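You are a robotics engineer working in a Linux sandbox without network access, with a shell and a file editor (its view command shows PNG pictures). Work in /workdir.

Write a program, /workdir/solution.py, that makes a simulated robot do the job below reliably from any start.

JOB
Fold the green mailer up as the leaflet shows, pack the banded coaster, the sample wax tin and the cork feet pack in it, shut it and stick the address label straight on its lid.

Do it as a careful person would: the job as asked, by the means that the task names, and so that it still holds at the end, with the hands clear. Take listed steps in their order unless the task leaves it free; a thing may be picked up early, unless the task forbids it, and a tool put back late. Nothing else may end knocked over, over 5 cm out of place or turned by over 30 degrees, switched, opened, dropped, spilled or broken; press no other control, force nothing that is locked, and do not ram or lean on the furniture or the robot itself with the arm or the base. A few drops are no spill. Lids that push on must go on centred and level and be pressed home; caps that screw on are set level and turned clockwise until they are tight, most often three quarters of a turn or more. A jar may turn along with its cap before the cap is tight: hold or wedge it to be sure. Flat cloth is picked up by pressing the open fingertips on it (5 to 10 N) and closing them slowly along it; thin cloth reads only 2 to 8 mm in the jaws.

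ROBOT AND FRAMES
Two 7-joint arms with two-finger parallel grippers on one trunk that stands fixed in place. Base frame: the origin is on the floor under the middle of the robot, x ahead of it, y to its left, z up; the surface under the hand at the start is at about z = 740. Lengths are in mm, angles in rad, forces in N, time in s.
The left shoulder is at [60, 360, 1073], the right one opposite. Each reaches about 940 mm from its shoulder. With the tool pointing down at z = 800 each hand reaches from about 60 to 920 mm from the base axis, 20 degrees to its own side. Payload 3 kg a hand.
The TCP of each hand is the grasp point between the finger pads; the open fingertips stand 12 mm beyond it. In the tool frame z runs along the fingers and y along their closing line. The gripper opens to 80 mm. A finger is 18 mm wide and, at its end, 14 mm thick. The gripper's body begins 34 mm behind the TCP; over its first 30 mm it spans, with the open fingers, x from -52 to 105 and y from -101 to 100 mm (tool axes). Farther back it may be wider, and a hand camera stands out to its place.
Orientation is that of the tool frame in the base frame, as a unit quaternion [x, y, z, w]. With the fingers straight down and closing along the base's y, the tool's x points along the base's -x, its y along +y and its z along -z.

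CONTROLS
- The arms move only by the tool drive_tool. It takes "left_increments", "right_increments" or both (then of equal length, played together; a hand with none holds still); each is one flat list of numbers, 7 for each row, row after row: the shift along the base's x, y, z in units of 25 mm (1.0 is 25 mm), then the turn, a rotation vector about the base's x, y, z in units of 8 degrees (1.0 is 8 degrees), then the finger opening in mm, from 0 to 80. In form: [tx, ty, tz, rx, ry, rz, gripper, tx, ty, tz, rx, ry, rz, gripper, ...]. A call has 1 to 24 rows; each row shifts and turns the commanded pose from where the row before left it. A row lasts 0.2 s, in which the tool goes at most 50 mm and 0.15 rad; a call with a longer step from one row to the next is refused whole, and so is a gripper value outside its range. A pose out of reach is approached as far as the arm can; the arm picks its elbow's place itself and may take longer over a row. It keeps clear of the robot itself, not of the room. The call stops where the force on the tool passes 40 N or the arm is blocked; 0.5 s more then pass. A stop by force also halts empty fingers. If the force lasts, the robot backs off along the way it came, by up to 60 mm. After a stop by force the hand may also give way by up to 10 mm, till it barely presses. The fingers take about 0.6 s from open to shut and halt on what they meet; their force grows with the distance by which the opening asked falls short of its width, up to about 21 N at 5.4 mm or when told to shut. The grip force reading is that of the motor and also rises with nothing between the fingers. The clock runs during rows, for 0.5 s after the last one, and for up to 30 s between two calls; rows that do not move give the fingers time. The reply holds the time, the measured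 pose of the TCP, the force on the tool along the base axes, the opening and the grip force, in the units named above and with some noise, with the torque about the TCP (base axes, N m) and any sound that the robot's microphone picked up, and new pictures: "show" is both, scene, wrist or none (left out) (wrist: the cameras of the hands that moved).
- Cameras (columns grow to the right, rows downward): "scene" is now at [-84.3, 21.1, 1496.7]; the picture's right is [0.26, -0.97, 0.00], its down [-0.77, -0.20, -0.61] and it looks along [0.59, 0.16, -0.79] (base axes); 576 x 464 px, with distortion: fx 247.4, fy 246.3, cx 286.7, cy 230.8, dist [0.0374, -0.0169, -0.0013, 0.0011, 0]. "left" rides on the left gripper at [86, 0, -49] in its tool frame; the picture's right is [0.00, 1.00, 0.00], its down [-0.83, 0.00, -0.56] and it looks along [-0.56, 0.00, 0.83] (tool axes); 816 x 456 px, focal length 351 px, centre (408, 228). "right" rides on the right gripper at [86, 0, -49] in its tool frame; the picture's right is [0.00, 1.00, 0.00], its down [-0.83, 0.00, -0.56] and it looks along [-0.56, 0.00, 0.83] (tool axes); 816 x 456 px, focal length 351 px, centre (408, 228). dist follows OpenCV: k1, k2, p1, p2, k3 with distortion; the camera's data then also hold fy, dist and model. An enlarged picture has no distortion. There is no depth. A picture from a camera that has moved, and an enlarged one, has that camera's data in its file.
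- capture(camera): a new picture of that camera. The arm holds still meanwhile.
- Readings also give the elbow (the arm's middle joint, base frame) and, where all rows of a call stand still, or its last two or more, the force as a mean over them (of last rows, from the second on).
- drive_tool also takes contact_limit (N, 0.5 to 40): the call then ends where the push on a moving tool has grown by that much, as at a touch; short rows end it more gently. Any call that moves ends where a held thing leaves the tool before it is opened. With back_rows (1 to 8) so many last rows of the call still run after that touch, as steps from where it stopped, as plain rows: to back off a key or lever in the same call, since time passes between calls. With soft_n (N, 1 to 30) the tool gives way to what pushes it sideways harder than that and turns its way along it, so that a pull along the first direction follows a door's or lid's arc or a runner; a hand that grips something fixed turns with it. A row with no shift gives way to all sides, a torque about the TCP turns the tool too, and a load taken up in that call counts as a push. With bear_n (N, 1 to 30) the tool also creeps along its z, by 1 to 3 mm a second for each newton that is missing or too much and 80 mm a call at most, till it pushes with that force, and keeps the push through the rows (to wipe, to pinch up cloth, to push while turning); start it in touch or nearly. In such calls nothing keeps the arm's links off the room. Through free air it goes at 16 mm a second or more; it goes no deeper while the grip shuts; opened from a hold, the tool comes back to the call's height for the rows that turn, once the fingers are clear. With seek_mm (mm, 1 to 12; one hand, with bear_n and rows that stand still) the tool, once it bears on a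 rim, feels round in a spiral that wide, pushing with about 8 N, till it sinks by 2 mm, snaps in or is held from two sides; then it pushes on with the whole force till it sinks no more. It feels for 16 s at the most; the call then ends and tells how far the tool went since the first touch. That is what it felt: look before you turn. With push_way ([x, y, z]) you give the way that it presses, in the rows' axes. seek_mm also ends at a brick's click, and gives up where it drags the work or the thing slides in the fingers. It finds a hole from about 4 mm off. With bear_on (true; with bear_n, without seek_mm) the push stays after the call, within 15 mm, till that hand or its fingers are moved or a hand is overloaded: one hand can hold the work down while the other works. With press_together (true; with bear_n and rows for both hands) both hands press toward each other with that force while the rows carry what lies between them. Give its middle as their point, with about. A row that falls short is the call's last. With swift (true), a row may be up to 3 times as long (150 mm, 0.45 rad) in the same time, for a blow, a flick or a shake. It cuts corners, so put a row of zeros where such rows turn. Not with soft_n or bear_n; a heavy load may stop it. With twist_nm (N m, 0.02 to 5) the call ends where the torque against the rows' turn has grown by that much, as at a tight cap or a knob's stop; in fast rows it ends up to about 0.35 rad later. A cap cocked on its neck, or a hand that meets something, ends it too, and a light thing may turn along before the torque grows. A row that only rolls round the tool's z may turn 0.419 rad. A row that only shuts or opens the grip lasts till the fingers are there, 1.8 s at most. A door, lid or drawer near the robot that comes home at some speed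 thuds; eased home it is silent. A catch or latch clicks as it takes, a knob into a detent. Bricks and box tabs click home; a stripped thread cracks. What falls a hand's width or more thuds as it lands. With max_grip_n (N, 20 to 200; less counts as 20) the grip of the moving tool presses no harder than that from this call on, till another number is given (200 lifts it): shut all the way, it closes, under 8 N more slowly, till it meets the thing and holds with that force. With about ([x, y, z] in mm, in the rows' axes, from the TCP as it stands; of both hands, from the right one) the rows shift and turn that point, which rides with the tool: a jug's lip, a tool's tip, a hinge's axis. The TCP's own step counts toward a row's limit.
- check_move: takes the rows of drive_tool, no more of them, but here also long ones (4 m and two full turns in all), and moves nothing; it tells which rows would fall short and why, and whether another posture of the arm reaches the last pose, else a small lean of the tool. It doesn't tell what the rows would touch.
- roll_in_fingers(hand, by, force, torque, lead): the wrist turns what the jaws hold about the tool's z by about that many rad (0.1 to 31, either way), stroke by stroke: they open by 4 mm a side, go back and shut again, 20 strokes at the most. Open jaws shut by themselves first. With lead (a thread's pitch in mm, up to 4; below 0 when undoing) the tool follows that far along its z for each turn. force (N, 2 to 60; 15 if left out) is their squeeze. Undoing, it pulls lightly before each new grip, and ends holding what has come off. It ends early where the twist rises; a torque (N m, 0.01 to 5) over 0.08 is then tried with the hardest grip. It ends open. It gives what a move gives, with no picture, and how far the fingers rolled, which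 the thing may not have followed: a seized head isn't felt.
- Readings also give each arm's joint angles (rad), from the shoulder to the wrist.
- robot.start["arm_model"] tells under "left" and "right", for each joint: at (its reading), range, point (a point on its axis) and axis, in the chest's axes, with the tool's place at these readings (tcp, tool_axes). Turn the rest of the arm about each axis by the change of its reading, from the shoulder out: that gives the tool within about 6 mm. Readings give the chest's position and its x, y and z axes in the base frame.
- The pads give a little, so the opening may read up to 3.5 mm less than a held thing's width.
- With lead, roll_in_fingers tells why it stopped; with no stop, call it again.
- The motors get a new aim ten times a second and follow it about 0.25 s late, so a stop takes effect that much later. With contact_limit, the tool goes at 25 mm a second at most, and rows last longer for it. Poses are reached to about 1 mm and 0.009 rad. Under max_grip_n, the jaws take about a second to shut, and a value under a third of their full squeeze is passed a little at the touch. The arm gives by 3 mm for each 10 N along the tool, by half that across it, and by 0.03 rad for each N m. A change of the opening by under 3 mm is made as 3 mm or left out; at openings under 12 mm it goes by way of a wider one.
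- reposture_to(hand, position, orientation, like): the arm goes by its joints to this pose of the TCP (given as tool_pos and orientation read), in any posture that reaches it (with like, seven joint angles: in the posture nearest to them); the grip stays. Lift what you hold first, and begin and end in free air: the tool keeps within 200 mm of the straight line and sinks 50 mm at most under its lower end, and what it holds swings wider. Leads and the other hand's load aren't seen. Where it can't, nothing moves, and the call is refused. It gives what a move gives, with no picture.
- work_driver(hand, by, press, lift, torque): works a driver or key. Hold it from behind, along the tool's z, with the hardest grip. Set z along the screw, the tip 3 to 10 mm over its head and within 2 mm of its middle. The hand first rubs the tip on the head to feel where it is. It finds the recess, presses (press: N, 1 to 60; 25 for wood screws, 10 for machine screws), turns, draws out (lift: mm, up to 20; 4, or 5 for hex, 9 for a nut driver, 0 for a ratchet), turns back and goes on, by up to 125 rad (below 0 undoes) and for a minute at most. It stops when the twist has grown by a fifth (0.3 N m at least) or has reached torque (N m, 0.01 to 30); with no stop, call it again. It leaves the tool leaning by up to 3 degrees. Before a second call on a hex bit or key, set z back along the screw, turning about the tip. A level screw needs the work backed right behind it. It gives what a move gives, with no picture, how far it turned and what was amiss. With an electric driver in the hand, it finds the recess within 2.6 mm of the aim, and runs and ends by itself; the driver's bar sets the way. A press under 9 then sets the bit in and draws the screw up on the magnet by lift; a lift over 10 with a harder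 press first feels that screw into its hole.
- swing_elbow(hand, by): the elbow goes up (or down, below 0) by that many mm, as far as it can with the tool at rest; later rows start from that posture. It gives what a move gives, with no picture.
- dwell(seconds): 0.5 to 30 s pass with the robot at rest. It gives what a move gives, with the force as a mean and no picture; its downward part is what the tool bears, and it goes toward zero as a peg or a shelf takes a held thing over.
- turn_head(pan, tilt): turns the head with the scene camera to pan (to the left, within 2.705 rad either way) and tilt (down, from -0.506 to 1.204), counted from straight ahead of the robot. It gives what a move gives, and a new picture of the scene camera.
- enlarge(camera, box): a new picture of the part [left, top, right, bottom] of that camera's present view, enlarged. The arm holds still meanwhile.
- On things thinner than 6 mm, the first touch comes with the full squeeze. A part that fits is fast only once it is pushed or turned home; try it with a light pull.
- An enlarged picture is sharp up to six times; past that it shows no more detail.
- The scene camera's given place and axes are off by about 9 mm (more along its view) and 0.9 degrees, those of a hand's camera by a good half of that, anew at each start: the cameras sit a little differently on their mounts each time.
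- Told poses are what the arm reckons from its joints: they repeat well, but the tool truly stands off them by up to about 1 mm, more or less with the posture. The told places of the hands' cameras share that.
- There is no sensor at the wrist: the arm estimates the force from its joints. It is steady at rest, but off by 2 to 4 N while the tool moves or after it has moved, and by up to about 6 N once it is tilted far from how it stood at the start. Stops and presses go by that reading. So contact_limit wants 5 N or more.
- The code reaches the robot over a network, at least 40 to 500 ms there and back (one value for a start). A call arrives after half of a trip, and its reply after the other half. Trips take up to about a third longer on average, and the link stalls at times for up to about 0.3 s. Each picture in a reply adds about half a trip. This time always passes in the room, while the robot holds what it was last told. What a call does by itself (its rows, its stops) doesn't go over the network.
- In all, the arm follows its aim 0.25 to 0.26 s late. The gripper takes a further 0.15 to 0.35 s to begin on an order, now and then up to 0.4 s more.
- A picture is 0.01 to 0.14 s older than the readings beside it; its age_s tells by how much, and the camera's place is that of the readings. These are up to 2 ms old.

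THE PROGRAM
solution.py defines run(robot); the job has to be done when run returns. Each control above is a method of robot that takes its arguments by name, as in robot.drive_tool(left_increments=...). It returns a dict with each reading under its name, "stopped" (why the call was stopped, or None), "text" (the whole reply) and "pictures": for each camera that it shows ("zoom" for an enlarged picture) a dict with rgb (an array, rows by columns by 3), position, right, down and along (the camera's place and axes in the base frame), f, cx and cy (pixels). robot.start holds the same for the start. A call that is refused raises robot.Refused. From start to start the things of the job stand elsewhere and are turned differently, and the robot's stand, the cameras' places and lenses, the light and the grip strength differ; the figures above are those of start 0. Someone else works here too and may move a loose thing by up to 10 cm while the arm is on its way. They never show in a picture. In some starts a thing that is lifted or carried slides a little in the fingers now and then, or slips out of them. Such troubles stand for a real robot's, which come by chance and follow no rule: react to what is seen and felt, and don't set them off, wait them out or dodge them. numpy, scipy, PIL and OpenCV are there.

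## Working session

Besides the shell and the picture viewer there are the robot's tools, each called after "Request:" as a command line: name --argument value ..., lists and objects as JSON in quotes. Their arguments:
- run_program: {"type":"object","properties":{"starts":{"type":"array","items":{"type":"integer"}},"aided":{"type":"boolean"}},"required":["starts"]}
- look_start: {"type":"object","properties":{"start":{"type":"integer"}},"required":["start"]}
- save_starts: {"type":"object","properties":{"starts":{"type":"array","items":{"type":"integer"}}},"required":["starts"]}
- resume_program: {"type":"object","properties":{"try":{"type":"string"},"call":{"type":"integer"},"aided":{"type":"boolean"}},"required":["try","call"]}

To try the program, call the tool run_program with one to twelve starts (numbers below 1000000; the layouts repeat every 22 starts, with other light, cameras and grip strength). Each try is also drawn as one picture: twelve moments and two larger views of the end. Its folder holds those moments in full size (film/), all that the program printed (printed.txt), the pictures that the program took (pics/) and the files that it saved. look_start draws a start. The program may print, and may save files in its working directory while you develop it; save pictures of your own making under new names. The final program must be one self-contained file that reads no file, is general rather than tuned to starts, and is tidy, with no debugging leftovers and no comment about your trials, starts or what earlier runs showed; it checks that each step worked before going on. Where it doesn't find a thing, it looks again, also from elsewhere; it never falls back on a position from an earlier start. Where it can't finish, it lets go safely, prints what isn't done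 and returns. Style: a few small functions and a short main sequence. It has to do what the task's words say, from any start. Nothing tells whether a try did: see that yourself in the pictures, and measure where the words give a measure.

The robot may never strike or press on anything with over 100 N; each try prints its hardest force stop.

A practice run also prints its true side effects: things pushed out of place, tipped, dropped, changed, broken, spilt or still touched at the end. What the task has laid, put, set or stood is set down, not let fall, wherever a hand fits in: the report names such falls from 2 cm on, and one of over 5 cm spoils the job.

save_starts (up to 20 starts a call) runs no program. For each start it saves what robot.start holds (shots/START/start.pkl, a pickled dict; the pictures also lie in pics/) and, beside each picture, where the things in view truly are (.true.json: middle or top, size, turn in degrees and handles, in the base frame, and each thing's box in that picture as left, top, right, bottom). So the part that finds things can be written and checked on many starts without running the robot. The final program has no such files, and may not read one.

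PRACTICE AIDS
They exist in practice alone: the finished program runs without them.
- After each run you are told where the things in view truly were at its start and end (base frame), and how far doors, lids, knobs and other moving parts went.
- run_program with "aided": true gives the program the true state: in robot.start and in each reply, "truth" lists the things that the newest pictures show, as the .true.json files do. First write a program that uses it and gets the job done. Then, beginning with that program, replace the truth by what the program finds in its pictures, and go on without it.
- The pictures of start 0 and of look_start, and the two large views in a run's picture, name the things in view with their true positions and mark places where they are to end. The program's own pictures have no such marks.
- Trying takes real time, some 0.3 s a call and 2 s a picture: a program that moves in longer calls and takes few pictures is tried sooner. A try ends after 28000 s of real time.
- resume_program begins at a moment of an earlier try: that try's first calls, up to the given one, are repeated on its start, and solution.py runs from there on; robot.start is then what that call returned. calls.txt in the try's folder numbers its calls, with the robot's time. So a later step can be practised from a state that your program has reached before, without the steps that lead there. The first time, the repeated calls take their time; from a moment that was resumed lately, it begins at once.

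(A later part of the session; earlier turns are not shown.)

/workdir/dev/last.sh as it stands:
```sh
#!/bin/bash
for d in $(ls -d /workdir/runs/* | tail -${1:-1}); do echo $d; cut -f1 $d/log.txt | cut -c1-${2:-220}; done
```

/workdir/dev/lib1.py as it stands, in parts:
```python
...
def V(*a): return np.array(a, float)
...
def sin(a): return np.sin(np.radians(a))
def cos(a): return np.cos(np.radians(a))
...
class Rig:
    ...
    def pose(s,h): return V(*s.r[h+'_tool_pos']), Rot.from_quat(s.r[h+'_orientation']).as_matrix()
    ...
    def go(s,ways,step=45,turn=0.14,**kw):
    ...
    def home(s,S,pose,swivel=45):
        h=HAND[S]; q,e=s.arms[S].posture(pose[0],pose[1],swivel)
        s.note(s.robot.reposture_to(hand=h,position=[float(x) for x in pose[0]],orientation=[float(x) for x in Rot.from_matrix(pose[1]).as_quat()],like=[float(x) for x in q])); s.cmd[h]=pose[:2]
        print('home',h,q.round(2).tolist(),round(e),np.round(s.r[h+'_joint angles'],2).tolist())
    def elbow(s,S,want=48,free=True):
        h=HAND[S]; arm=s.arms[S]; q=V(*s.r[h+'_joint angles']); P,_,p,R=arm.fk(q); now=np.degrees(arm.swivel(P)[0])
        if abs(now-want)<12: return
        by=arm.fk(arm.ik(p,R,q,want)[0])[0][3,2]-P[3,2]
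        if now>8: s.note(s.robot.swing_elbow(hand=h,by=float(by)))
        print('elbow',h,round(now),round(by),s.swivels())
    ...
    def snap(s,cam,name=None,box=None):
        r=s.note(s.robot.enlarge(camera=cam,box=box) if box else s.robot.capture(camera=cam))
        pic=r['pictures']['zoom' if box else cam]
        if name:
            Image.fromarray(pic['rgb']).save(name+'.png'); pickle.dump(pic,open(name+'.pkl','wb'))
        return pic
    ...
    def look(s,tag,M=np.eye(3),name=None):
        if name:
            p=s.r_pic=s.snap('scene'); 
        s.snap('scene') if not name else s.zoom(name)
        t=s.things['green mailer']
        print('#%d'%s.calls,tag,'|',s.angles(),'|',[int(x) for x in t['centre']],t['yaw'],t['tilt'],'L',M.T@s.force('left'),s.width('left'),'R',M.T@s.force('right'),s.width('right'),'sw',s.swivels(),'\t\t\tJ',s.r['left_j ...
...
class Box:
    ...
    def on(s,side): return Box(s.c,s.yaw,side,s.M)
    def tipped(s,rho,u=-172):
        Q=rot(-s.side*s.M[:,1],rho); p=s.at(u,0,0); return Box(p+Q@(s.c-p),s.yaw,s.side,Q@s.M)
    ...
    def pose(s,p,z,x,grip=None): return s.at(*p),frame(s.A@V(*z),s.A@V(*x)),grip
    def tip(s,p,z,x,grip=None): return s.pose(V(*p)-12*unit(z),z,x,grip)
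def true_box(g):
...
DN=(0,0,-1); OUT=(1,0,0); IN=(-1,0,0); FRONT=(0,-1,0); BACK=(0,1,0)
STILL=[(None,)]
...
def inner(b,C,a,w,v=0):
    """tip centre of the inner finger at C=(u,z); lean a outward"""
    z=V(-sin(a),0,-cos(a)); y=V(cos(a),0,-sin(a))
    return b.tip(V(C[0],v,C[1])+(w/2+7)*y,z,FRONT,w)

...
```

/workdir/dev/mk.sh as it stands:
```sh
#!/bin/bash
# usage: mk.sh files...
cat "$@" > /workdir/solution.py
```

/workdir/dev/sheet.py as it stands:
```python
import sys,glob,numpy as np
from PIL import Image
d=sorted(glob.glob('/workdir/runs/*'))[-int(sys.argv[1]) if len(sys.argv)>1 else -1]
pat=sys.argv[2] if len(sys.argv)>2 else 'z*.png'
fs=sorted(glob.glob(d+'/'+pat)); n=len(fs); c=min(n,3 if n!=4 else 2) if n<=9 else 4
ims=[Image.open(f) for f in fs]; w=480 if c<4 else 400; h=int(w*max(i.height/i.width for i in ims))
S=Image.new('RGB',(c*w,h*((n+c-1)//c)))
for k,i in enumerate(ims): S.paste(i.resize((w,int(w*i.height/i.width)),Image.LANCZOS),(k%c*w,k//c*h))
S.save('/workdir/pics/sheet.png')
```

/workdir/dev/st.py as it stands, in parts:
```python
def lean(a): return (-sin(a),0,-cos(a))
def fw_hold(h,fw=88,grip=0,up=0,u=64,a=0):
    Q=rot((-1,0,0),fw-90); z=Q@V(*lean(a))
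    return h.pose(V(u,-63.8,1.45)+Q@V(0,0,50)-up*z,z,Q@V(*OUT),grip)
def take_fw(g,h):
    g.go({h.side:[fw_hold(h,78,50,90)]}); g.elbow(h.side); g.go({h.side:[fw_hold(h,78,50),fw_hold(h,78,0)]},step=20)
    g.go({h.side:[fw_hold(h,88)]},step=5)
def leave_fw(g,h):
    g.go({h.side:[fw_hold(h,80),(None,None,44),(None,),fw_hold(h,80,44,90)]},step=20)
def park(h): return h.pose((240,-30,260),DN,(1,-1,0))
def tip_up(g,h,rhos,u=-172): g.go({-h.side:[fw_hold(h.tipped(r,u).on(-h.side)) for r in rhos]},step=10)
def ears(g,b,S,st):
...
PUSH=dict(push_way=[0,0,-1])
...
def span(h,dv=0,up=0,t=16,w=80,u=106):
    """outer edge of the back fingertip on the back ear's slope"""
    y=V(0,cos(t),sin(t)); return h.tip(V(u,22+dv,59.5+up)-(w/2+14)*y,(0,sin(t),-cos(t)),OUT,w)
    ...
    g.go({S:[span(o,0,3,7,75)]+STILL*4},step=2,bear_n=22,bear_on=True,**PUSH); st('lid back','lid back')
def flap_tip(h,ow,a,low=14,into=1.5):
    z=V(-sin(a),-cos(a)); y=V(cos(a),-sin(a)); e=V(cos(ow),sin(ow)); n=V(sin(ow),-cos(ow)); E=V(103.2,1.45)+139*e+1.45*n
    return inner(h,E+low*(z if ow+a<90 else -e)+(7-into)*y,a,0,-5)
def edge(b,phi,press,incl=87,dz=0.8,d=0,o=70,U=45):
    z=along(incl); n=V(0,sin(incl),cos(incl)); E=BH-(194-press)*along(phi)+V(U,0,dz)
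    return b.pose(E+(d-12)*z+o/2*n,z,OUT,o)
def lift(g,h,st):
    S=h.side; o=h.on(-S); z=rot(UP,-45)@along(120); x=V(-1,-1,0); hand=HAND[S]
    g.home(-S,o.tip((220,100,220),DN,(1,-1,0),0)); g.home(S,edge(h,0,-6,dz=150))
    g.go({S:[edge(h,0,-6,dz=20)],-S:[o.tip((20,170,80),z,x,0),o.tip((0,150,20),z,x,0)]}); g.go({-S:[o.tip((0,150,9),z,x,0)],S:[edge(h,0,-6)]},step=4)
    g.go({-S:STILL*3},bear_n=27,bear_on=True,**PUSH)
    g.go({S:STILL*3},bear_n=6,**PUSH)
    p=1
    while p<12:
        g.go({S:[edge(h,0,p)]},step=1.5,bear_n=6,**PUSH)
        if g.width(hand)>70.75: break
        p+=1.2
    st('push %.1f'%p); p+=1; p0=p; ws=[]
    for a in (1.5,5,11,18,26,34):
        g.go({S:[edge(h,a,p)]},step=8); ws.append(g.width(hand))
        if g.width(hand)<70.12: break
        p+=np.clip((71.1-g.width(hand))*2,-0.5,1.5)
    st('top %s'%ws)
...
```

```bash
cd /workdir; sed -n '176,184p' runs/076_start1/calls.txt; cat > dev/k7.py <<'E'
def main(g):
    b=true_box(g); M=b.M
    def st(tag,name=None): g.look(tag,M,name)
    S=1; h=b.on(S); o=b.on(-S); st('s'); print(b.c,b.yaw,b.M.T@(g.pose('right')[0]-b.c))
    P=lambda w,z,a=0: h.tip((105.2-max(w,10)/2,0,z),lean(a),FRONT,w)
    g.go({S:[P(48,46),P(44,44),P(40,42),P(36,40)]},step=5); st('w36')
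    g.go({S:[P(32,38),P(28,36),P(24,34),P(20,32),P(20,31)]},step=5); st('w20')
    g.go({S:[P(16,29),P(13,27),P(13,25),P(13,23)]},step=5); st('w13')
    g.go({S:[P(8,22),P(8,21),P(8,20),P(8,19)]},step=5); st('w8')
    g.go({S:STILL*8},bear_n=25,**PUSH); st('f'); print(b.M.T@(g.pose('right')[0]-b.c))
    g.go({S:[(None,None,26),(None,),h.tip((96,-5,100),DN,FRONT,26)]},step=15); st('off','off')
E
dev/mk.sh dev/lib1.py dev/st.py dev/k7.py
```

```text
176 238.8 s capture
177 240.3 s drive_tool
178 240.4 s capture
179 241.7 s drive_tool
180 241.8 s capture
181 243.3 s drive_tool
182 243.3 s capture
183 244.9 s drive_tool
184 245.0 s capture
```

Request:
resume_program --try "076_start1" --call 179 --aided true

```text
start 1: the program ran to its end; ended at 247 s after 9 calls; force stops 1, the hardest at 40 N; side effects: pk box left back ear is still touched; pk box right side is still touched; pk box right inner is still touched; picture: runs/077_start1/film.png
truly, at the start (base frame, mm): green mailer middle [410.0, 85.0, 741.0], turned -99.0 degrees; banded coaster middle [322.0, 318.0, 791.0], turned -90.0 degrees; green mailer inside top [414.0, 84.0, 743.0], turned -99.0 degrees; sample wax tin middle [341.0, 425.0, 748.0], turned -175.0 degrees; cork feet pack middle [503.0, 432.0, 748.0], turned 126.0 degrees; address label middle [426.0, -325.0, 815.0], turned -77.0 degrees; green mailer left inner wall middle [443.0, 292.0, 741.0], turned to 0.0 degrees (shut 90.0, open 0.0); green mailer left wall top middle [437.0, 257.0, 741.0], turned to 0.0 degrees (shut 90.0, open 0.0); coaster stand middle [322.0, 318.0, 748.0], turned -80.0 degrees; green mailer tuck flap middle [693.0, 40.0, 741.0], turned to -0.0 degrees (shut 90.0, open 0.0); green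 mailer right lid wing middle [584.0, -61.0, 741.0], turned to 0.0 degrees (shut 90.0, open 0.0); green mailer left outer wall middle [432.0, 220.0, 741.0], turned to 0.0 degrees (shut 90.0, open 0.0); green mailer lid middle [601.0, 55.0, 741.0], turned to -0.0 degrees (shut 90.0, open 0.0); green mailer left front ear middle [335.0, 227.0, 741.0], turned to -0.0 degrees (shut 90.0, open 0.0); green mailer left back ear middle [525.0, 197.0, 741.0], turned to 0.0 degrees (shut 90.0, open 0.0); mailer leaflet middle [650.0, -335.0, 873.0], turned -94.0 degrees
truly, at the end (base frame, mm): green mailer middle [434.0, 79.0, 742.0], turned -102.0 degrees; banded coaster middle [322.0, 318.0, 791.0], turned -90.0 degrees; green mailer inside top [438.0, 78.0, 743.0], turned -102.0 degrees; sample wax tin middle [341.0, 425.0, 748.0], turned -175.0 degrees; cork feet pack middle [503.0, 432.0, 748.0], turned 126.0 degrees; address label middle [426.0, -325.0, 815.0], turned -77.0 degrees; green mailer right inner wall middle [415.0, -10.0, 778.0], turned to 92.8 degrees (shut 90.0, open 0.0); green mailer right outer wall middle [412.0, -22.0, 775.0], turned to 89.9 degrees (shut 90.0, open 0.0); green mailer left front ear middle [418.0, 187.0, 777.0], turned to 85.1 degrees (shut 90.0, open 0.0); green mailer right wall top middle [413.0, -19.0, 809.0], turned to 76.8 degrees (shut 90.0, open 0.0); green mailer right front ear middle [375.0, -10.0, 777.0], turned to 90.8 degrees (shut 90.0, open 0.0); green mailer left back ear middle [492.0, 173.0, 774.0], turned to 80.7 degrees (shut 90.0, open 0.0); green mailer left outer wall middle [463.0, 213.0, 742.0], turned to 0.1 degrees (shut 90.0, open 0.0); green mailer left wall top middle [471.0, 249.0, 742.0], turned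 to 0.8 degrees (shut 90.0, open 0.0); green mailer front wall middle [368.0, 93.0, 775.0], turned to 83.5 degrees (shut 90.0, open 0.0); green mailer back wall middle [498.0, 65.0, 775.0], turned to 88.4 degrees (shut 90.0, open 0.0)
truly, parts that move: green mailer left inner wall turns from 90 (shut) to 0 (open) degrees: 0 at the start, 0 to 0 on the way, 0 at the end; green mailer left wall top turns from 90 (shut) to 0 (open) degrees: 0 at the start, 0 to 1 on the way, 0.8 at the end; green mailer tuck flap turns from 90 (shut) to 0 (open) degrees: -0 at the start, -0 to -0 on the way, -0 at the end; green mailer right lid wing turns from 90 (shut) to 0 (open) degrees: 0 at the start, -4.2 to 0 on the way, -1.4 at the end; green mailer left outer wall turns from 90 (shut) to 0 (open) degrees: 0 at the start, 0 to 1.7 on the way, 0.1 at the end; green mailer lid turns from 90 (shut) to 0 (open) degrees: -0 at the start, -0 to -0 on the way, -0 at the end; green mailer left front ear turns from 90 (shut) to 0 (open) degrees: -0 at the start, -0 to 85.2 on the way, 85.1 at the end; green mailer left back ear turns from 90 (shut) to 0 (open) degrees: 0 at the start, 0 to 84.6 on the way, 80.7 at the end
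```

```bash
cd /workdir; dev/last.sh; python3 dev/sheet.py
```

```text
/workdir/runs/077_start1
#2 s | BW=91 FW=83 LBE=81 LFE=85 LWT=1 RFE=89 RIW=50 RLW=-1 ROW=88 RWT=82 | [433, 78, 741] -102.0 0 L [-0.   1.   3.7] 75.6 R [-2.2 -2.1  5.5] 52.0 sw [-27, 40] 
[432.6  77.9 740. ] -101.9798566931561 [94.8 -5.2 57.7]
#4 w36 | BW=91 FW=84 LBE=84 LFE=85 LWT=1 RFE=93 RIW=60 RLW=-1 ROW=90 RWT=82 | [434, 80, 741] -102.0 0 L [-0.8  0.4  4.5] 75.6 R [-3.4  0.5  4.5] 35.7 sw [-27, 40] 
#6 w20 | BW=91 FW=84 LBE=83 LFE=85 LWT=1 RFE=90 RIW=80 RLW=-1 ROW=89 RWT=86 | [434, 80, 741] -102.0 0 L [ 0.2 -0.3  4.9] 75.5 R [-5.5 -0.4  6.8] 19.9 sw [-27, 40] 
NOTE 7 ['stopped in row 3 (left hand): the force on the tool passed its limit at 40 N (the readings are from after the stop); the commanded pose is now the mea']
#9 ABORT | BW=89 FW=84 LBE=80 LFE=85 LWT=1 RFE=91 RIW=93 RLW=-1 ROW=90 RWT=77 | [434, 79, 741] -102.0 0 L [-1.1  0.1  1.1] 75.4 R [ 2.4 -0.9  3.8] 16.3 sw [-27, 39] 
```

```bash
cd /workdir; cat > dev/k7.py <<'E'
def main(g):
    b=true_box(g); M=b.M
    def st(tag,name=None): g.look(tag,M,name)
    S=1; h=b.on(S); o=b.on(-S); st('s'); print(b.c,b.yaw,b.M.T@(g.pose('right')[0]-b.c))
    P=lambda w,z,a=0: h.tip((104.7-max(w,9.5)/2,0,z),lean(a),FRONT,w)
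    g.go({S:[P(48,44),P(44,40),P(40,36),P(36,32),P(32,30),P(28,29),P(24,29),P(20,29)]},step=5); st('w20')
    g.go({S:[P(7,30)]+STILL*4},step=5); st('w7')
    for f in (12,20,28):
        g.go({S:STILL*10},bear_n=f,**PUSH); st('f%d'%f); print(b.M.T@(g.pose('right')[0]-b.c))
    g.go({S:[(None,None,26),(None,),h.tip((96,-5,100),DN,FRONT,26)]},step=15); st('off','off')
E
dev/mk.sh dev/lib1.py dev/st.py dev/k7.py
```

```text
(no output)
```

Request:
resume_program --try "076_start1" --call 179 --aided true

```text
start 1: the program ran to its end; ended at 257 s after 15 calls; force stops 0; side effects: pk box left back ear is still touched; picture: runs/078_start1/film.png
truly, at the start (base frame, mm): green mailer middle [410.0, 85.0, 741.0], turned -99.0 degrees; banded coaster middle [322.0, 318.0, 791.0], turned -90.0 degrees; green mailer inside top [414.0, 84.0, 743.0], turned -99.0 degrees; sample wax tin middle [341.0, 425.0, 748.0], turned -175.0 degrees; cork feet pack middle [503.0, 432.0, 748.0], turned 126.0 degrees; address label middle [426.0, -325.0, 815.0], turned -77.0 degrees; green mailer left inner wall middle [443.0, 292.0, 741.0], turned to 0.0 degrees (shut 90.0, open 0.0); green mailer left wall top middle [437.0, 257.0, 741.0], turned to 0.0 degrees (shut 90.0, open 0.0); coaster stand middle [322.0, 318.0, 748.0], turned -80.0 degrees; green mailer tuck flap middle [693.0, 40.0, 741.0], turned to -0.0 degrees (shut 90.0, open 0.0); green mailer right lid wing middle [584.0, -61.0, 741.0], turned to 0.0 degrees (shut 90.0, open 0.0); green mailer left outer wall middle [432.0, 220.0, 741.0], turned to 0.0 degrees (shut 90.0, open 0.0); green mailer lid middle [601.0, 55.0, 741.0], turned to -0.0 degrees (shut 90.0, open 0.0); green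 mailer left front ear middle [335.0, 227.0, 741.0], turned to -0.0 degrees (shut 90.0, open 0.0); green mailer left back ear middle [525.0, 197.0, 741.0], turned to 0.0 degrees (shut 90.0, open 0.0); mailer leaflet middle [650.0, -335.0, 873.0], turned -94.0 degrees
truly, at the end (base frame, mm): green mailer middle [435.0, 78.0, 742.0], turned -102.0 degrees; banded coaster middle [322.0, 318.0, 791.0], turned -90.0 degrees; green mailer inside top [439.0, 77.0, 743.0], turned -102.0 degrees; sample wax tin middle [341.0, 425.0, 748.0], turned -175.0 degrees; cork feet pack middle [503.0, 432.0, 748.0], turned 126.0 degrees; address label middle [426.0, -325.0, 815.0], turned -77.0 degrees; green mailer left front ear middle [418.0, 186.0, 777.0], turned to 84.9 degrees (shut 90.0, open 0.0); green mailer right wall top middle [414.0, -20.0, 810.0], turned to 70.3 degrees (shut 90.0, open 0.0); green mailer right inner wall middle [415.0, -16.0, 778.0], turned to 108.8 degrees (shut 90.0, open 0.0); green mailer right outer wall middle [413.0, -23.0, 775.0], turned to 90.1 degrees (shut 90.0, open 0.0); green mailer right front ear middle [376.0, -12.0, 777.0], turned to 89.7 degrees (shut 90.0, open 0.0); green mailer left back ear middle [491.0, 172.0, 773.0], turned to 81.0 degrees (shut 90.0, open 0.0); green mailer left outer wall middle [464.0, 212.0, 742.0], turned to 0.3 degrees (shut 90.0, open 0.0); green mailer right lid wing middle [472.0, -50.0, 872.0], turned to -1.3 degrees (shut 90.0, open 0.0); green mailer right back ear middle [448.0, -27.0, 773.0], turned to 89.7 degrees (shut 90.0, open 0.0); green mailer left wall top middle [471.0, 248.0, 742.0], turned to 0.7 degrees (shut 90.0, open 0.0)
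truly, parts that move: green mailer left inner wall turns from 90 (shut) to 0 (open) degrees: 0 at the start, 0 to 0 on the way, 0 at the end; green mailer left wall top turns from 90 (shut) to 0 (open) degrees: 0 at the start, 0 to 1 on the way, 0.7 at the end; green mailer tuck flap turns from 90 (shut) to 0 (open) degrees: -0 at the start, -0 to -0 on the way, -0 at the end; green mailer right lid wing turns from 90 (shut) to 0 (open) degrees: 0 at the start, -1.3 to 0 on the way, -1.3 at the end; green mailer left outer wall turns from 90 (shut) to 0 (open) degrees: 0 at the start, 0 to 0.3 on the way, 0.3 at the end; green mailer lid turns from 90 (shut) to 0 (open) degrees: -0 at the start, -0 to -0 on the way, -0 at the end; green mailer left front ear turns from 90 (shut) to 0 (open) degrees: -0 at the start, -0 to 85.2 on the way, 84.9 at the end; green mailer left back ear turns from 90 (shut) to 0 (open) degrees: 0 at the start, 0 to 83.5 on the way, 81 at the end
```

```bash
cd /workdir; dev/last.sh; python3 dev/sheet.py
```

```text
/workdir/runs/078_start1
#2 s | BW=91 FW=83 LBE=81 LFE=85 LWT=1 RBE=90 RFE=89 RIW=50 ROW=88 RWT=82 | [433, 78, 741] -102.0 0 L [-0.   1.   3.7] 75.6 R [-2.2 -2.1  5.5] 52.0 sw [-27, 40] 
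[432.6  77.9 740. ] -101.9798566931561 [94.8 -5.2 57.7]
#4 w20 | BW=91 FW=84 LBE=84 LFE=85 LWT=1 RBE=90 RFE=90 RIW=86 ROW=89 RWT=82 | [435, 80, 741] -102.0 0 L [-0.4 -0.6  5. ] 75.4 R [-4.2  1.6  1.6] 20.0 sw [-27, 40] 
#6 w7 | BW=91 FW=83 LBE=81 LFE=85 RBE=90 RFE=90 RIW=111 ROW=90 RWT=70 | [435, 77, 742] -102.0 0 L [-0.1 -0.1  5.2] 75.5 R [ 0.8 -0.2  2.2] 9.1 sw [-27, 40] 
#8 f12 | BW=91 FW=83 LBE=81 LFE=85 RBE=90 RFE=90 RIW=111 ROW=90 RWT=70 | [435, 77, 741] -102.0 0 L [ 0.  -0.1  5. ] 75.5 R [0.8 0.4 9.5] 9.1 sw [-27, 39] 
[100.3   0.9  41.3]
#10 f20 | BW=91 FW=83 LBE=81 LFE=85 RBE=90 RFE=90 RIW=110 ROW=90 RWT=70 | [435, 77, 741] -102.0 0 L [-0.1 -0.   4.8] 75.5 R [ 5.4 -0.5 22.1] 9.1 sw [-27, 39] 
[100.1   1.   41.2]
#12 f28 | BW=91 FW=83 LBE=81 LFE=85 RBE=90 RFE=90 RIW=110 ROW=90 RWT=70 | [435, 77, 741] -102.0 0 L [-0.1 -0.1  4.6] 75.5 R [ 6.9  0.6 28.3] 9.2 sw [-27, 39] 
[99.8  0.9 39.5]
SHORT right [  0.5  -0.4 -11.3] 0 [-0.5  0.7  1.2  2.4 -1.1  0.8  1.7]
#15 off | BW=91 FW=83 LBE=81 LFE=85 RBE=90 RFE=90 RIW=109 ROW=90 RWT=70 | [435, 78, 741] -102.0 0 L [ 0.  -1.1  7.4] 75.4 R [-0.3 -0.4  0.4] 26.2 sw [-27, 38] 
```

```bash
cd /workdir; cat runs/078_start1/printed.txt | head; tail -16 runs/078_start1/calls.txt; cat > dev/k8.py <<'E'
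def main(g):
    b=true_box(g); M=b.M
    def st(tag,name=None): g.look(tag,M,name)
    S=1; h=b.on(S); o=b.on(-S); st('s'); print(b.c,b.yaw,b.M.T@(g.pose('right')[0]-b.c))
    P=lambda w,z,a=0: h.tip((104.7-max(w,9.5)/2,0,z),lean(a),FRONT,w)
    say=lambda r: print({k:v for k,v in r.items() if k not in ('truth','pictures','text') and not k.startswith(('left','right','chest'))},[l[:100] for l in r['text'].split('\n') if not l.startswith(('left_','right_'))])
    say(g.go({S:[P(7,30)]+STILL*4},step=5)); st('w7')
    say(g.go({S:STILL*10},bear_n=28,**PUSH)); st('f')
    say(g.go({S:STILL*10},bear_n=28,**PUSH)); st('f');  print(b.M.T@(g.pose('right')[0]-b.c))
    say(g.go({S:[(None,None,14)]+STILL*10},bear_n=28,**PUSH)); st('f');  print(b.M.T@(g.pose('right')[0]-b.c))
    g.go({S:[(None,None,26),(None,),h.tip((96,-5,100),DN,FRONT,26)]},step=15); st('off')
    g.go({-S:[span(o,-6,15),span(o,-20,70)]},step=8); st('free','free')
    g.go({S:[h.tip((40,0,90),lean(-25),(-1,0,0),80)]}); g.snap('right','z09')
E
dev/mk.sh dev/lib1.py dev/st.py dev/k8.py
```

```text
179 241.7 s drive_tool
180 241.8 s capture
181 241.9 s capture
182 244.8 s drive_tool
183 244.9 s capture
184 246.7 s drive_tool
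185 246.8 s capture
186 249.4 s drive_tool
187 249.5 s capture
188 252.2 s drive_tool
189 252.2 s capture
190 254.9 s drive_tool
191 254.9 s capture
192 257.2 s drive_tool
193 257.2 s capture
194 257.4 s enlarge
```

Request:
resume_program --try "078_start1" --call 182 --aided true

```text
start 1: the program ran to its end; ended at 246 s after 5 calls; force stops 1, the hardest at 40 N; side effects: pk box left back ear is still touched; pk box right side is still touched; pk box right inner is still touched; picture: runs/079_start1/film.png
truly, at the start (base frame, mm): green mailer middle [410.0, 85.0, 741.0], turned -99.0 degrees; banded coaster middle [322.0, 318.0, 791.0], turned -90.0 degrees; green mailer inside top [414.0, 84.0, 743.0], turned -99.0 degrees; sample wax tin middle [341.0, 425.0, 748.0], turned -175.0 degrees; cork feet pack middle [503.0, 432.0, 748.0], turned 126.0 degrees; address label middle [426.0, -325.0, 815.0], turned -77.0 degrees; green mailer left inner wall middle [443.0, 292.0, 741.0], turned to 0.0 degrees (shut 90.0, open 0.0); green mailer left wall top middle [437.0, 257.0, 741.0], turned to 0.0 degrees (shut 90.0, open 0.0); coaster stand middle [322.0, 318.0, 748.0], turned -80.0 degrees; green mailer tuck flap middle [693.0, 40.0, 741.0], turned to -0.0 degrees (shut 90.0, open 0.0); green mailer right lid wing middle [584.0, -61.0, 741.0], turned to 0.0 degrees (shut 90.0, open 0.0); green mailer left outer wall middle [432.0, 220.0, 741.0], turned to 0.0 degrees (shut 90.0, open 0.0); green mailer lid middle [601.0, 55.0, 741.0], turned to -0.0 degrees (shut 90.0, open 0.0); green mailer left front ear middle [335.0, 227.0, 741.0], turned to -0.0 degrees (shut 90.0, open 0.0); green mailer left back ear middle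 [525.0, 197.0, 741.0], turned to 0.0 degrees (shut 90.0, open 0.0); mailer leaflet middle [650.0, -335.0, 873.0], turned -94.0 degrees
truly, at the end (base frame, mm): green mailer middle [438.0, 81.0, 742.0], turned -103.0 degrees; banded coaster middle [322.0, 318.0, 791.0], turned -90.0 degrees; green mailer inside top [442.0, 80.0, 743.0], turned -103.0 degrees; sample wax tin middle [341.0, 425.0, 748.0], turned -175.0 degrees; cork feet pack middle [503.0, 432.0, 748.0], turned 126.0 degrees; address label middle [426.0, -325.0, 815.0], turned -77.0 degrees; green mailer right inner wall middle [417.0, -13.0, 778.0], turned to 110.4 degrees (shut 90.0, open 0.0); green mailer right outer wall middle [416.0, -20.0, 776.0], turned to 90.0 degrees (shut 90.0, open 0.0); green mailer left front ear middle [422.0, 190.0, 777.0], turned to 84.9 degrees (shut 90.0, open 0.0); green mailer right wall top middle [416.0, -16.0, 810.0], turned to 69.6 degrees (shut 90.0, open 0.0); green mailer right front ear middle [378.0, -8.0, 777.0], turned to 89.7 degrees (shut 90.0, open 0.0); green mailer right back ear middle [453.0, -25.0, 776.0], turned to 89.6 degrees (shut 90.0, open 0.0); green mailer left outer wall middle [468.0, 215.0, 742.0], turned to 0.5 degrees (shut 90.0, open 0.0); green mailer left back ear middle [497.0, 173.0, 776.0], turned to 84.4 degrees (shut 90.0, open 0.0); green mailer front wall middle [372.0, 96.0, 775.0], turned to 83.3 degrees (shut 90.0, open 0.0); green mailer left wall top middle [476.0, 251.0, 742.0], turned to 0.7 degrees (shut 90.0, open 0.0)
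truly, parts that move: green mailer left inner wall turns from 90 (shut) to 0 (open) degrees: 0 at the start, 0 to 0 on the way, 0 at the end; green mailer left wall top turns from 90 (shut) to 0 (open) degrees: 0 at the start, 0 to 1 on the way, 0.7 at the end; green mailer tuck flap turns from 90 (shut) to 0 (open) degrees: -0 at the start, -0 to -0 on the way, -0 at the end; green mailer right lid wing turns from 90 (shut) to 0 (open) degrees: 0 at the start, 0 to 0 on the way, 0 at the end; green mailer left outer wall turns from 90 (shut) to 0 (open) degrees: 0 at the start, 0 to 0.5 on the way, 0.5 at the end; green mailer lid turns from 90 (shut) to 0 (open) degrees: -0 at the start, -0 to -0 on the way, -0 at the end; green mailer left front ear turns from 90 (shut) to 0 (open) degrees: -0 at the start, -0 to 85.2 on the way, 84.9 at the end; green mailer left back ear turns from 90 (shut) to 0 (open) degrees: 0 at the start, 0 to 84.4 on the way, 84.4 at the end
```

```bash
cd /workdir; dev/last.sh 1 400; python3 dev/sheet.py
```

```text
/workdir/runs/079_start1
#2 s | BW=91 FW=84 LBE=84 LFE=85 LWT=1 RBE=90 RFE=90 RIW=86 ROW=89 RWT=82 | [435, 80, 741] -102.0 0 L [-0.4 -0.6  5. ] 75.4 R [-4.2  1.6  1.6] 20.0 sw [-27, 40] 
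[434.9  80.  740. ] -101.73472826272143 [96.9 -1.9 40.2]
NOTE 3 ['stopped in row 3 (left hand): the force on the tool passed its limit at 40 N (the readings are from after the stop); the commanded pose is now the mea']
#5 ABORT | BW=86 FW=83 LBE=84 LFE=85 RBE=90 RFE=90 RIW=110 ROW=90 RWT=70 | [438, 81, 742] -103.0 0 L [-0.3  0.3  1. ] 75.3 R [1.9 0.2 1.4] 9.1 sw [-27, 40] 
```

```bash
cd /workdir; sed -i 's/^    S=1; h=b.on(S)/    g.strict=False; S=1; h=b.on(S)/; s/l\[:100\]/l[:400]/' dev/k8.py; dev/mk.sh dev/lib1.py dev/st.py dev/k8.py
```

```text
(no output)
```

Request:
resume_program --try "078_start1" --call 182 --aided true

```text
start 1: the program ran to its end; ended at 263 s after 17 calls; force stops 1, the hardest at 40 N; side effects: none; picture: runs/080_start1/film.png
truly, at the start (base frame, mm): green mailer middle [410.0, 85.0, 741.0], turned -99.0 degrees; banded coaster middle [322.0, 318.0, 791.0], turned -90.0 degrees; green mailer inside top [414.0, 84.0, 743.0], turned -99.0 degrees; sample wax tin middle [341.0, 425.0, 748.0], turned -175.0 degrees; cork feet pack middle [503.0, 432.0, 748.0], turned 126.0 degrees; address label middle [426.0, -325.0, 815.0], turned -77.0 degrees; green mailer left inner wall middle [443.0, 292.0, 741.0], turned to 0.0 degrees (shut 90.0, open 0.0); green mailer left wall top middle [437.0, 257.0, 741.0], turned to 0.0 degrees (shut 90.0, open 0.0); coaster stand middle [322.0, 318.0, 748.0], turned -80.0 degrees; green mailer tuck flap middle [693.0, 40.0, 741.0], turned to -0.0 degrees (shut 90.0, open 0.0); green mailer right lid wing middle [584.0, -61.0, 741.0], turned to 0.0 degrees (shut 90.0, open 0.0); green mailer left outer wall middle [432.0, 220.0, 741.0], turned to 0.0 degrees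 (shut 90.0, open 0.0); green mailer lid middle [601.0, 55.0, 741.0], turned to -0.0 degrees (shut 90.0, open 0.0); green mailer left front ear middle [335.0, 227.0, 741.0], turned to -0.0 degrees (shut 90.0, open 0.0); green mailer left back ear middle [525.0, 197.0, 741.0], turned to 0.0 degrees (shut 90.0, open 0.0); mailer leaflet middle [650.0, -335.0, 873.0], turned -94.0 degrees
truly, at the end (base frame, mm): green mailer middle [463.0, 77.0, 741.0], turned -109.0 degrees; banded coaster middle [322.0, 318.0, 791.0], turned -90.0 degrees; green mailer inside top [466.0, 75.0, 743.0], turned -109.0 degrees; sample wax tin middle [341.0, 425.0, 748.0], turned -175.0 degrees; cork feet pack middle [503.0, 432.0, 748.0], turned 126.0 degrees; address label middle [426.0, -325.0, 815.0], turned -77.0 degrees; green mailer right wall top middle [430.0, -18.0, 809.0], turned to 90.3 degrees (shut 90.0, open 0.0); green mailer right inner wall middle [431.0, -14.0, 775.0], turned to 89.0 degrees (shut 90.0, open 0.0); green mailer right front ear middle [395.0, -6.0, 775.0], turned to 89.5 degrees (shut 90.0, open 0.0); green mailer right outer wall middle [428.0, -21.0, 775.0], turned to 89.6 degrees (shut 90.0, open 0.0); green mailer front wall middle [401.0, 98.0, 775.0], turned to 87.2 degrees (shut 90.0, open 0.0); green mailer right back ear middle [464.0, -30.0, 775.0], turned to 89.5 degrees (shut 90.0, open 0.0); green mailer left front ear middle [461.0, 185.0, 775.0], turned to 84.9 degrees (shut 90.0, open 0.0); green mailer lid middle [528.0, 54.0, 871.0], turned to -0.7 degrees (shut 90.0, open 0.0); green mailer right lid wing middle [490.0, -57.0, 872.0], turned to -1.3 degrees (shut 90.0, open 0.0); green mailer back wall middle [524.0, 55.0, 775.0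], turned to 88.0 degrees (shut 90.0, open 0.0)
truly, parts that move: green mailer left inner wall turns from 90 (shut) to 0 (open) degrees: 0 at the start, 0 to 0 on the way, 0 at the end; green mailer left wall top turns from 90 (shut) to 0 (open) degrees: 0 at the start, 0 to 1 on the way, 0.8 at the end; green mailer tuck flap turns from 90 (shut) to 0 (open) degrees: -0 at the start, -0 to -0 on the way, -0 at the end; green mailer right lid wing turns from 90 (shut) to 0 (open) degrees: 0 at the start, -1.3 to 0 on the way, -1.3 at the end; green mailer left outer wall turns from 90 (shut) to 0 (open) degrees: 0 at the start, 0 to 0.3 on the way, 0.2 at the end; green mailer lid turns from 90 (shut) to 0 (open) degrees: -0 at the start, -0.7 to -0 on the way, -0.7 at the end; green mailer left front ear turns from 90 (shut) to 0 (open) degrees: -0 at the start, -0 to 85.2 on the way, 84.9 at the end; green mailer left back ear turns from 90 (shut) to 0 (open) degrees: 0 at the start, 0 to 83.5 on the way, 79.5 at the end
```

```bash
cd /workdir; dev/last.sh 1 600; python3 dev/sheet.py
```

```text
/workdir/runs/080_start1
#2 s | BW=91 FW=84 LBE=84 LFE=85 LWT=1 RBE=90 RFE=90 RIW=86 ROW=89 RWT=82 | [435, 80, 741] -102.0 0 L [-0.4 -0.6  5. ] 75.4 R [-4.2  1.6  1.6] 20.0 sw [-27, 40] 
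[434.9  80.  740. ] -101.73472826272143 [96.9 -1.9 40.2]
NOTE 3 ['stopped in row 3 (left hand): the force on the tool passed its limit at 40 N (the readings are from after the stop); the commanded pose is now the mea']
{'stopped': 'stopped in row 3 (left hand): the force on the tool passed its limit at 40 N (the readings are from after the stop); the commanded pose is now the measured one', 'time': 246.1, 'head pan, tilt': [0.086, 0.967], 'stops so far': '1, the hardest at 40 N', 'stopped in row 3 (left hand)': 'the force on the tool passed its limit at 40 N (the readings are from after the stop); the commanded pose is now the measured one'} ['time: 246.1', "right joints allow a turn about the tool's z of: [1.92, -5.411]", 'chest position: [0.0, -0.1, 1073.0]', 'chest axes: [[1.0, 0.0, -0.0001], [0.0, 1.0, 0
#4 w7 | BW=88 FW=83 LBE=81 LFE=85 LWT=1 RBE=90 RFE=90 RIW=111 ROW=90 RWT=69 | [437, 81, 742] -102.0 0 L [ 0.   0.8 -0.1] 75.4 R [-0.6  1.2  1.9] 9.1 sw [-27, 40] 
{'stopped': None, 'time': 248.8, 'head pan, tilt': [0.086, 0.967], 'stops so far': '1, the hardest at 40 N'} ['time: 248.8', "right joints allow a turn about the tool's z of: [1.92, -5.411]", 'chest position: [-0.5, -0.1, 1073.0]', 'chest axes: [[1.0, 0.0, 0.0004], [0.0, 1.0, 0.0001], [-0.0004, -0.0001, 1.0]]', 'head pan, tilt: [0.086, 0.967]', 'stops so far: 1, the hardest at 40 N']
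#6 f | BW=88 FW=84 LBE=81 LFE=85 LWT=1 RBE=90 RFE=90 RIW=103 ROW=90 RWT=77 | [437, 81, 741] -102.0 0 L [-0.2  0.1  0.1] 75.4 R [ 6.5 -0.5 27.3] 9.2 sw [-27, 39] 
NOTE 7 ['heard: click, click']
{'stopped': None, 'time': 251.5, 'head pan, tilt': [0.086, 0.967], 'heard': 'click, click', 'stops so far': '1, the hardest at 40 N'} ['time: 251.5', "right joints allow a turn about the tool's z of: [1.92, -5.411]", 'chest position: [-0.5, -0.1, 1073.0]', 'chest axes: [[1.0, 0.0, 0.0005], [0.0, 1.0, 0.0001], [-0.0005, -0.0001, 1.0]]', 'head pan, tilt: [0.086, 0.967]', 'heard: click, click', 'stops so far: 1, the hardest at 40 N']
#8 f | BW=88 FW=85 LBE=80 LFE=85 LWT=1 RBE=90 RFE=90 RIW=101 ROW=90 RWT=80 | [437, 81, 741] -102.0 0 L [0.  0.3 0. ] 75.4 R [ 6.6 -0.6 27.8] 9.3 sw [-27, 39] 
[98.3 -0.8 39.7]
{'stopped': None, 'time': 254.7, 'head pan, tilt': [0.086, 0.967], 'stops so far': '1, the hardest at 40 N'} ['time: 254.7', "right joints allow a turn about the tool's z of: [1.92, -5.411]", 'chest position: [-0.5, -0.1, 1073.0]', 'chest axes: [[1.0, 0.0, 0.0004], [0.0, 1.0, 0.0001], [-0.0004, -0.0001, 1.0]]', 'head pan, tilt: [0.086, 0.967]', 'stops so far: 1, the hardest at 40 N']
#10 f | BW=88 FW=87 LBE=80 LFE=85 LWT=1 RBE=90 RFE=90 RIW=89 ROW=90 RWT=90 | [437, 81, 741] -102.0 0 L [-0.6  0.1  0.1] 75.4 R [ 4.  -1.8 28.1] 14.3 sw [-27, 39] 
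[97.  -0.9 35.5]
SHORT right [  0.3  -0.2 -14.5] 0 [-0.5  0.7  1.2  2.3 -1.1  0.8  1.7]
#12 off | BW=88 FW=87 LBE=80 LFE=85 LWT=1 RBE=90 RFE=90 RIW=89 ROW=90 RWT=90 | [437, 81, 741] -102.0 0 L [ 0.1 -0.3 -0.2] 75.4 R [-2.1  0.3  0.3] 26.3 sw [-27, 38] 
#15 free | BW=88 FW=87 LBE=80 LFE=85 LLW=-1 RBE=90 RFE=90 RIW=89 ROW=90 RWT=90 | [437, 81, 741] -102.0 0 L [-0.6 -2.2 -0.9] 80.0 R [-0.3 -1.2  0.7] 26.3 sw [-20, 38] 
NOTE 16 ['right hand out of reach, approached as far as the arm can: row 10 (row 10: the arm would meet the other arm; short by 3.0 mm and 0.07 rad)']
JOINTS [1.559, 0.363, -1.307, 2.538, -2.128, -0.379, 0.754] [1.712, 0.677, -0.864, 2.037, 0.349, 0.963, 2.077]
SHORT right [ -4.  -12.1  -0.4] 20 [ 1.7  0.7 -0.9  2.   0.3  1.   2.1]
```

```bash
cd /workdir; tail -7 runs/080_start1/calls.txt; python3 - <<'E'
s=open('dev/st.py').read()
a=s.index('def flap_tip'); b=s.index('def edge(')
s=s[:a]+'''def flap_tip(h,ow,a,low=14,into=1.5):
    z=V(-sin(a),-cos(a)); y=V(cos(a),-sin(a)); e=V(cos(ow),sin(ow)); n=V(sin(ow),-cos(ow)); E=V(103.2,1.45)+139*e+1.45*n
    return inner(h,E+low*(z if ow+a<90 else -e)+(7-into)*y,a,0,-5)
def lift_flap(g,h,st,piv,rho,fw):
    """from the tipped box; ends with the box flat and the flap upright"""
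    S=h.side; T=lambda r: h.tipped(r,piv)
    g.go({S:[flap_tip(T(rho),0,rho+8,-70,-10)]}); g.elbow(S); g.go({S:[flap_tip(T(rho),0,rho+8,24,-12)]},step=20); st('by','by')
    for r,ow,a in ((rho,0,12),(rho,12,15),(rho*.75,28,15),(rho*.4,46,15),(0,65,15),(0,76,15),(0,84,15),(0,91,15)):
        g.go({S:[flap_tip(T(r),ow,a+r,16,3)],-S:[fw_hold(T(r).on(-S),fw)]},step=8); st(ow)
def roll_wall(g,h,st,midway=lambda:0):
    S=h.side
    def roll(phi,a,w): return inner(h,(100-48*sin(phi)+5*cos(phi),72+48*cos(phi)+5*sin(phi)),a,w,-5)
    for a in ((25,20,40),(50,20,70),(75,20,70),(95,15,66),(115,8,58),(130,0,52)):
        g.go({S:[roll(*a)]},step=10); st(a[0])
    P=lambda w,z,a=0: h.tip((104.7-max(w,9.5)/2,0,z),lean(a),FRONT,w)
    g.go({S:[P(48,44),P(44,40),P(40,36),P(36,32),P(32,30),P(28,29),P(24,29),P(20,29)]},step=5); st('w20')
    midway()
    g.go({S:[P(7.5,30)]+STILL*4},step=5); st('w7')
    g.go({S:STILL*14},bear_n=29,**PUSH); st('f')
    g.go({S:[(None,None,14)]+STILL*10},bear_n=29,**PUSH); st('f14')
    g.go({S:[(None,None,26),(None,),h.tip((99,0,110),DN,FRONT,26)]},step=15); st('off','off')
'''+s[b:]
s=s.replace("def take_fw(g,h):","def take_fw(g,h,fw=78):").replace("g.go({h.side:[fw_hold(h,78,50,90)]}); g.elbow(h.side); g.go({h.side:[fw_hold(h,78,50),fw_hold(h,78,0)]},step=20)\n    g.go({h.side:[fw_hold(h,88)]},step=5)","g.go({h.side:[fw_hold(h,fw,50,90)]}); g.elbow(h.side); g.go({h.side:[fw_hold(h,fw,50),fw_hold(h,fw,0)]},step=20)")
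s=s.replace("def leave_fw(g,h):\n    g.go({h.side:[fw_hold(h,80),(None,None,44),(None,),fw_hold(h,80,44,90)]},step=20)","def leave_fw(g,h,fw=78):\n    g.go({h.side:[(None,None,44),(None,),(None,),fw_hold(h,fw,44,90)]},step=20)")
s=s.replace("def tip_up(g,h,rhos,u=-172): g.go({-h.side:[fw_hold(h.tipped(r,u).on(-h.side)) for r in rhos]},step=10)","def tip_up(g,h,rho,u=-172,fw=78): g.go({-h.side:[fw_hold(h.tipped(rho*k/3,u).on(-h.side),fw) for k in (1,2,3)]},step=10)")
open('dev/st.py','w').write(s)
E
cat > dev/k8.py <<'E'
def main(g):
    b=true_box(g); M=b.M
    def st(tag,name=None): g.look(tag,M,name)
    S=-1; h=b.on(S); o=b.on(-S)
    g.go({-1:[park(h)]}); g.home(-1,inner(h,(230,250),0,0))
    take_fw(g,o,87); st('held'); b=true_box(g); h=b.on(S)
    tip_up(g,h,26,-104.7,87); st('tipped')
    lift_flap(g,h,st,-104.7,26,87); b=true_box(g); h=b.on(S)
    roll_wall(g,h,st)
    leave_fw(g,o,87); g.go({1:[park(o)],-1:[park(h)]}); st('done','done')
E
dev/mk.sh dev/lib1.py dev/st.py dev/k8.py
```

```text
193 257.0 s drive_tool
194 257.0 s capture
195 259.8 s drive_tool
196 259.9 s capture
197 260.0 s enlarge
198 263.0 s drive_tool
199 263.1 s capture
```

Request:
resume_program --try "080_start1" --call 195 --aided true

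```text
start 1: the program ran to its end; ended at 262 s after 4 calls; force stops 1, the hardest at 40 N; side effects: none; picture: runs/081_start1/film.png
truly, at the start (base frame, mm): green mailer middle [410.0, 85.0, 741.0], turned -99.0 degrees; banded coaster middle [322.0, 318.0, 791.0], turned -90.0 degrees; green mailer inside top [414.0, 84.0, 743.0], turned -99.0 degrees; sample wax tin middle [341.0, 425.0, 748.0], turned -175.0 degrees; cork feet pack middle [503.0, 432.0, 748.0], turned 126.0 degrees; address label middle [426.0, -325.0, 815.0], turned -77.0 degrees; green mailer left inner wall middle [443.0, 292.0, 741.0], turned to 0.0 degrees (shut 90.0, open 0.0); green mailer left wall top middle [437.0, 257.0, 741.0], turned to 0.0 degrees (shut 90.0, open 0.0); coaster stand middle [322.0, 318.0, 748.0], turned -80.0 degrees; green mailer tuck flap middle [693.0, 40.0, 741.0], turned to -0.0 degrees (shut 90.0, open 0.0); green mailer right lid wing middle [584.0, -61.0, 741.0], turned to 0.0 degrees (shut 90.0, open 0.0); green mailer left outer wall middle [432.0, 220.0, 741.0], turned to 0.0 degrees (shut 90.0, open 0.0); green mailer lid middle [601.0, 55.0, 741.0], turned to -0.0 degrees (shut 90.0, open 0.0); green mailer left front ear middle [335.0, 227.0, 741.0], turned to -0.0 degrees (shut 90.0, open 0.0); green mailer left back ear middle [525.0, 197.0, 741.0], turned to 0.0 degrees (shut 90.0, open 0.0); mailer leaflet middle [650.0, -335.0, 873.0], turned -94.0 degrees
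truly, at the end (base frame, mm): green mailer middle [437.0, 81.0, 741.0], turned -102.0 degrees; banded coaster middle [322.0, 318.0, 791.0], turned -90.0 degrees; green mailer inside top [441.0, 81.0, 743.0], turned -102.0 degrees; sample wax tin middle [341.0, 425.0, 748.0], turned -175.0 degrees; cork feet pack middle [503.0, 432.0, 748.0], turned 126.0 degrees; address label middle [426.0, -325.0, 815.0], turned -77.0 degrees; green mailer right wall top middle [416.0, -16.0, 809.0], turned to 90.3 degrees (shut 90.0, open 0.0); green mailer right inner wall middle [417.0, -13.0, 775.0], turned to 89.0 degrees (shut 90.0, open 0.0); green mailer right outer wall middle [415.0, -20.0, 775.0], turned to 89.6 degrees (shut 90.0, open 0.0); green mailer right front ear middle [380.0, -9.0, 775.0], turned to 89.5 degrees (shut 90.0, open 0.0); green mailer right back ear middle [451.0, -24.0, 775.0], turned to 89.5 degrees (shut 90.0, open 0.0); green mailer lid middle [505.0, 67.0, 871.0], turned to -0.7 degrees (shut 90.0, open 0.0); green mailer front wall middle [373.0, 95.0, 775.0], turned to 87.2 degrees (shut 90.0, open 0.0); green mailer left lid wing middle [530.0, 181.0, 872.0], turned to -1.0 degrees (shut 90.0, open 0.0); green mailer back wall middle [501.0, 68.0, 775.0], turned to 88.0 degrees (shut 90.0, open 0.0); green mailer left front ear middle [423.0, 189.0, 775.0], turned to 84.9 degrees (shut 90.0, open 0.0)
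truly, parts that move: green mailer left inner wall turns from 90 (shut) to 0 (open) degrees: 0 at the start, 0 to 0 on the way, 0 at the end; green mailer left wall top turns from 90 (shut) to 0 (open) degrees: 0 at the start, 0 to 1 on the way, 0.8 at the end; green mailer tuck flap turns from 90 (shut) to 0 (open) degrees: -0 at the start, -0 to -0 on the way, -0 at the end; green mailer right lid wing turns from 90 (shut) to 0 (open) degrees: 0 at the start, 0 to 0 on the way, 0 at the end; green mailer left outer wall turns from 90 (shut) to 0 (open) degrees: 0 at the start, 0 to 0.3 on the way, 0.2 at the end; green mailer lid turns from 90 (shut) to 0 (open) degrees: -0 at the start, -0.7 to -0 on the way, -0.7 at the end; green mailer left front ear turns from 90 (shut) to 0 (open) degrees: -0 at the start, -0 to 85.2 on the way, 84.9 at the end; green mailer left back ear turns from 90 (shut) to 0 (open) degrees: 0 at the start, 0 to 83.5 on the way, 79.5 at the end
```

```bash
cd /workdir; dev/last.sh 1 200; python3 dev/sheet.py
```

```text
/workdir/runs/081_start1
NOTE 2 ['left hand out of reach, approached as far as the arm can: row 3 (row 3: joint 5, 6 at its end (1 is at the shoulder); short by 13.0 mm and 0.07 rad)']
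JOINTS [1.246, 0.213, -1.031, 2.309, -2.857, -0.567, 1.714] [-0.45, 0.74, 1.169, 2.334, -1.056, 0.801, 1.696]
#4 ABORT | BW=88 FW=87 LFE=85 LLW=-1 RBE=90 RFE=90 RIW=89 ROW=90 RWT=90 | [437, 81, 741] -102.0 0 L [-1.4 -0.3 -2. ] 80.0 R [0.  0.  0.8] 26.3 sw [-11, 38] 
```

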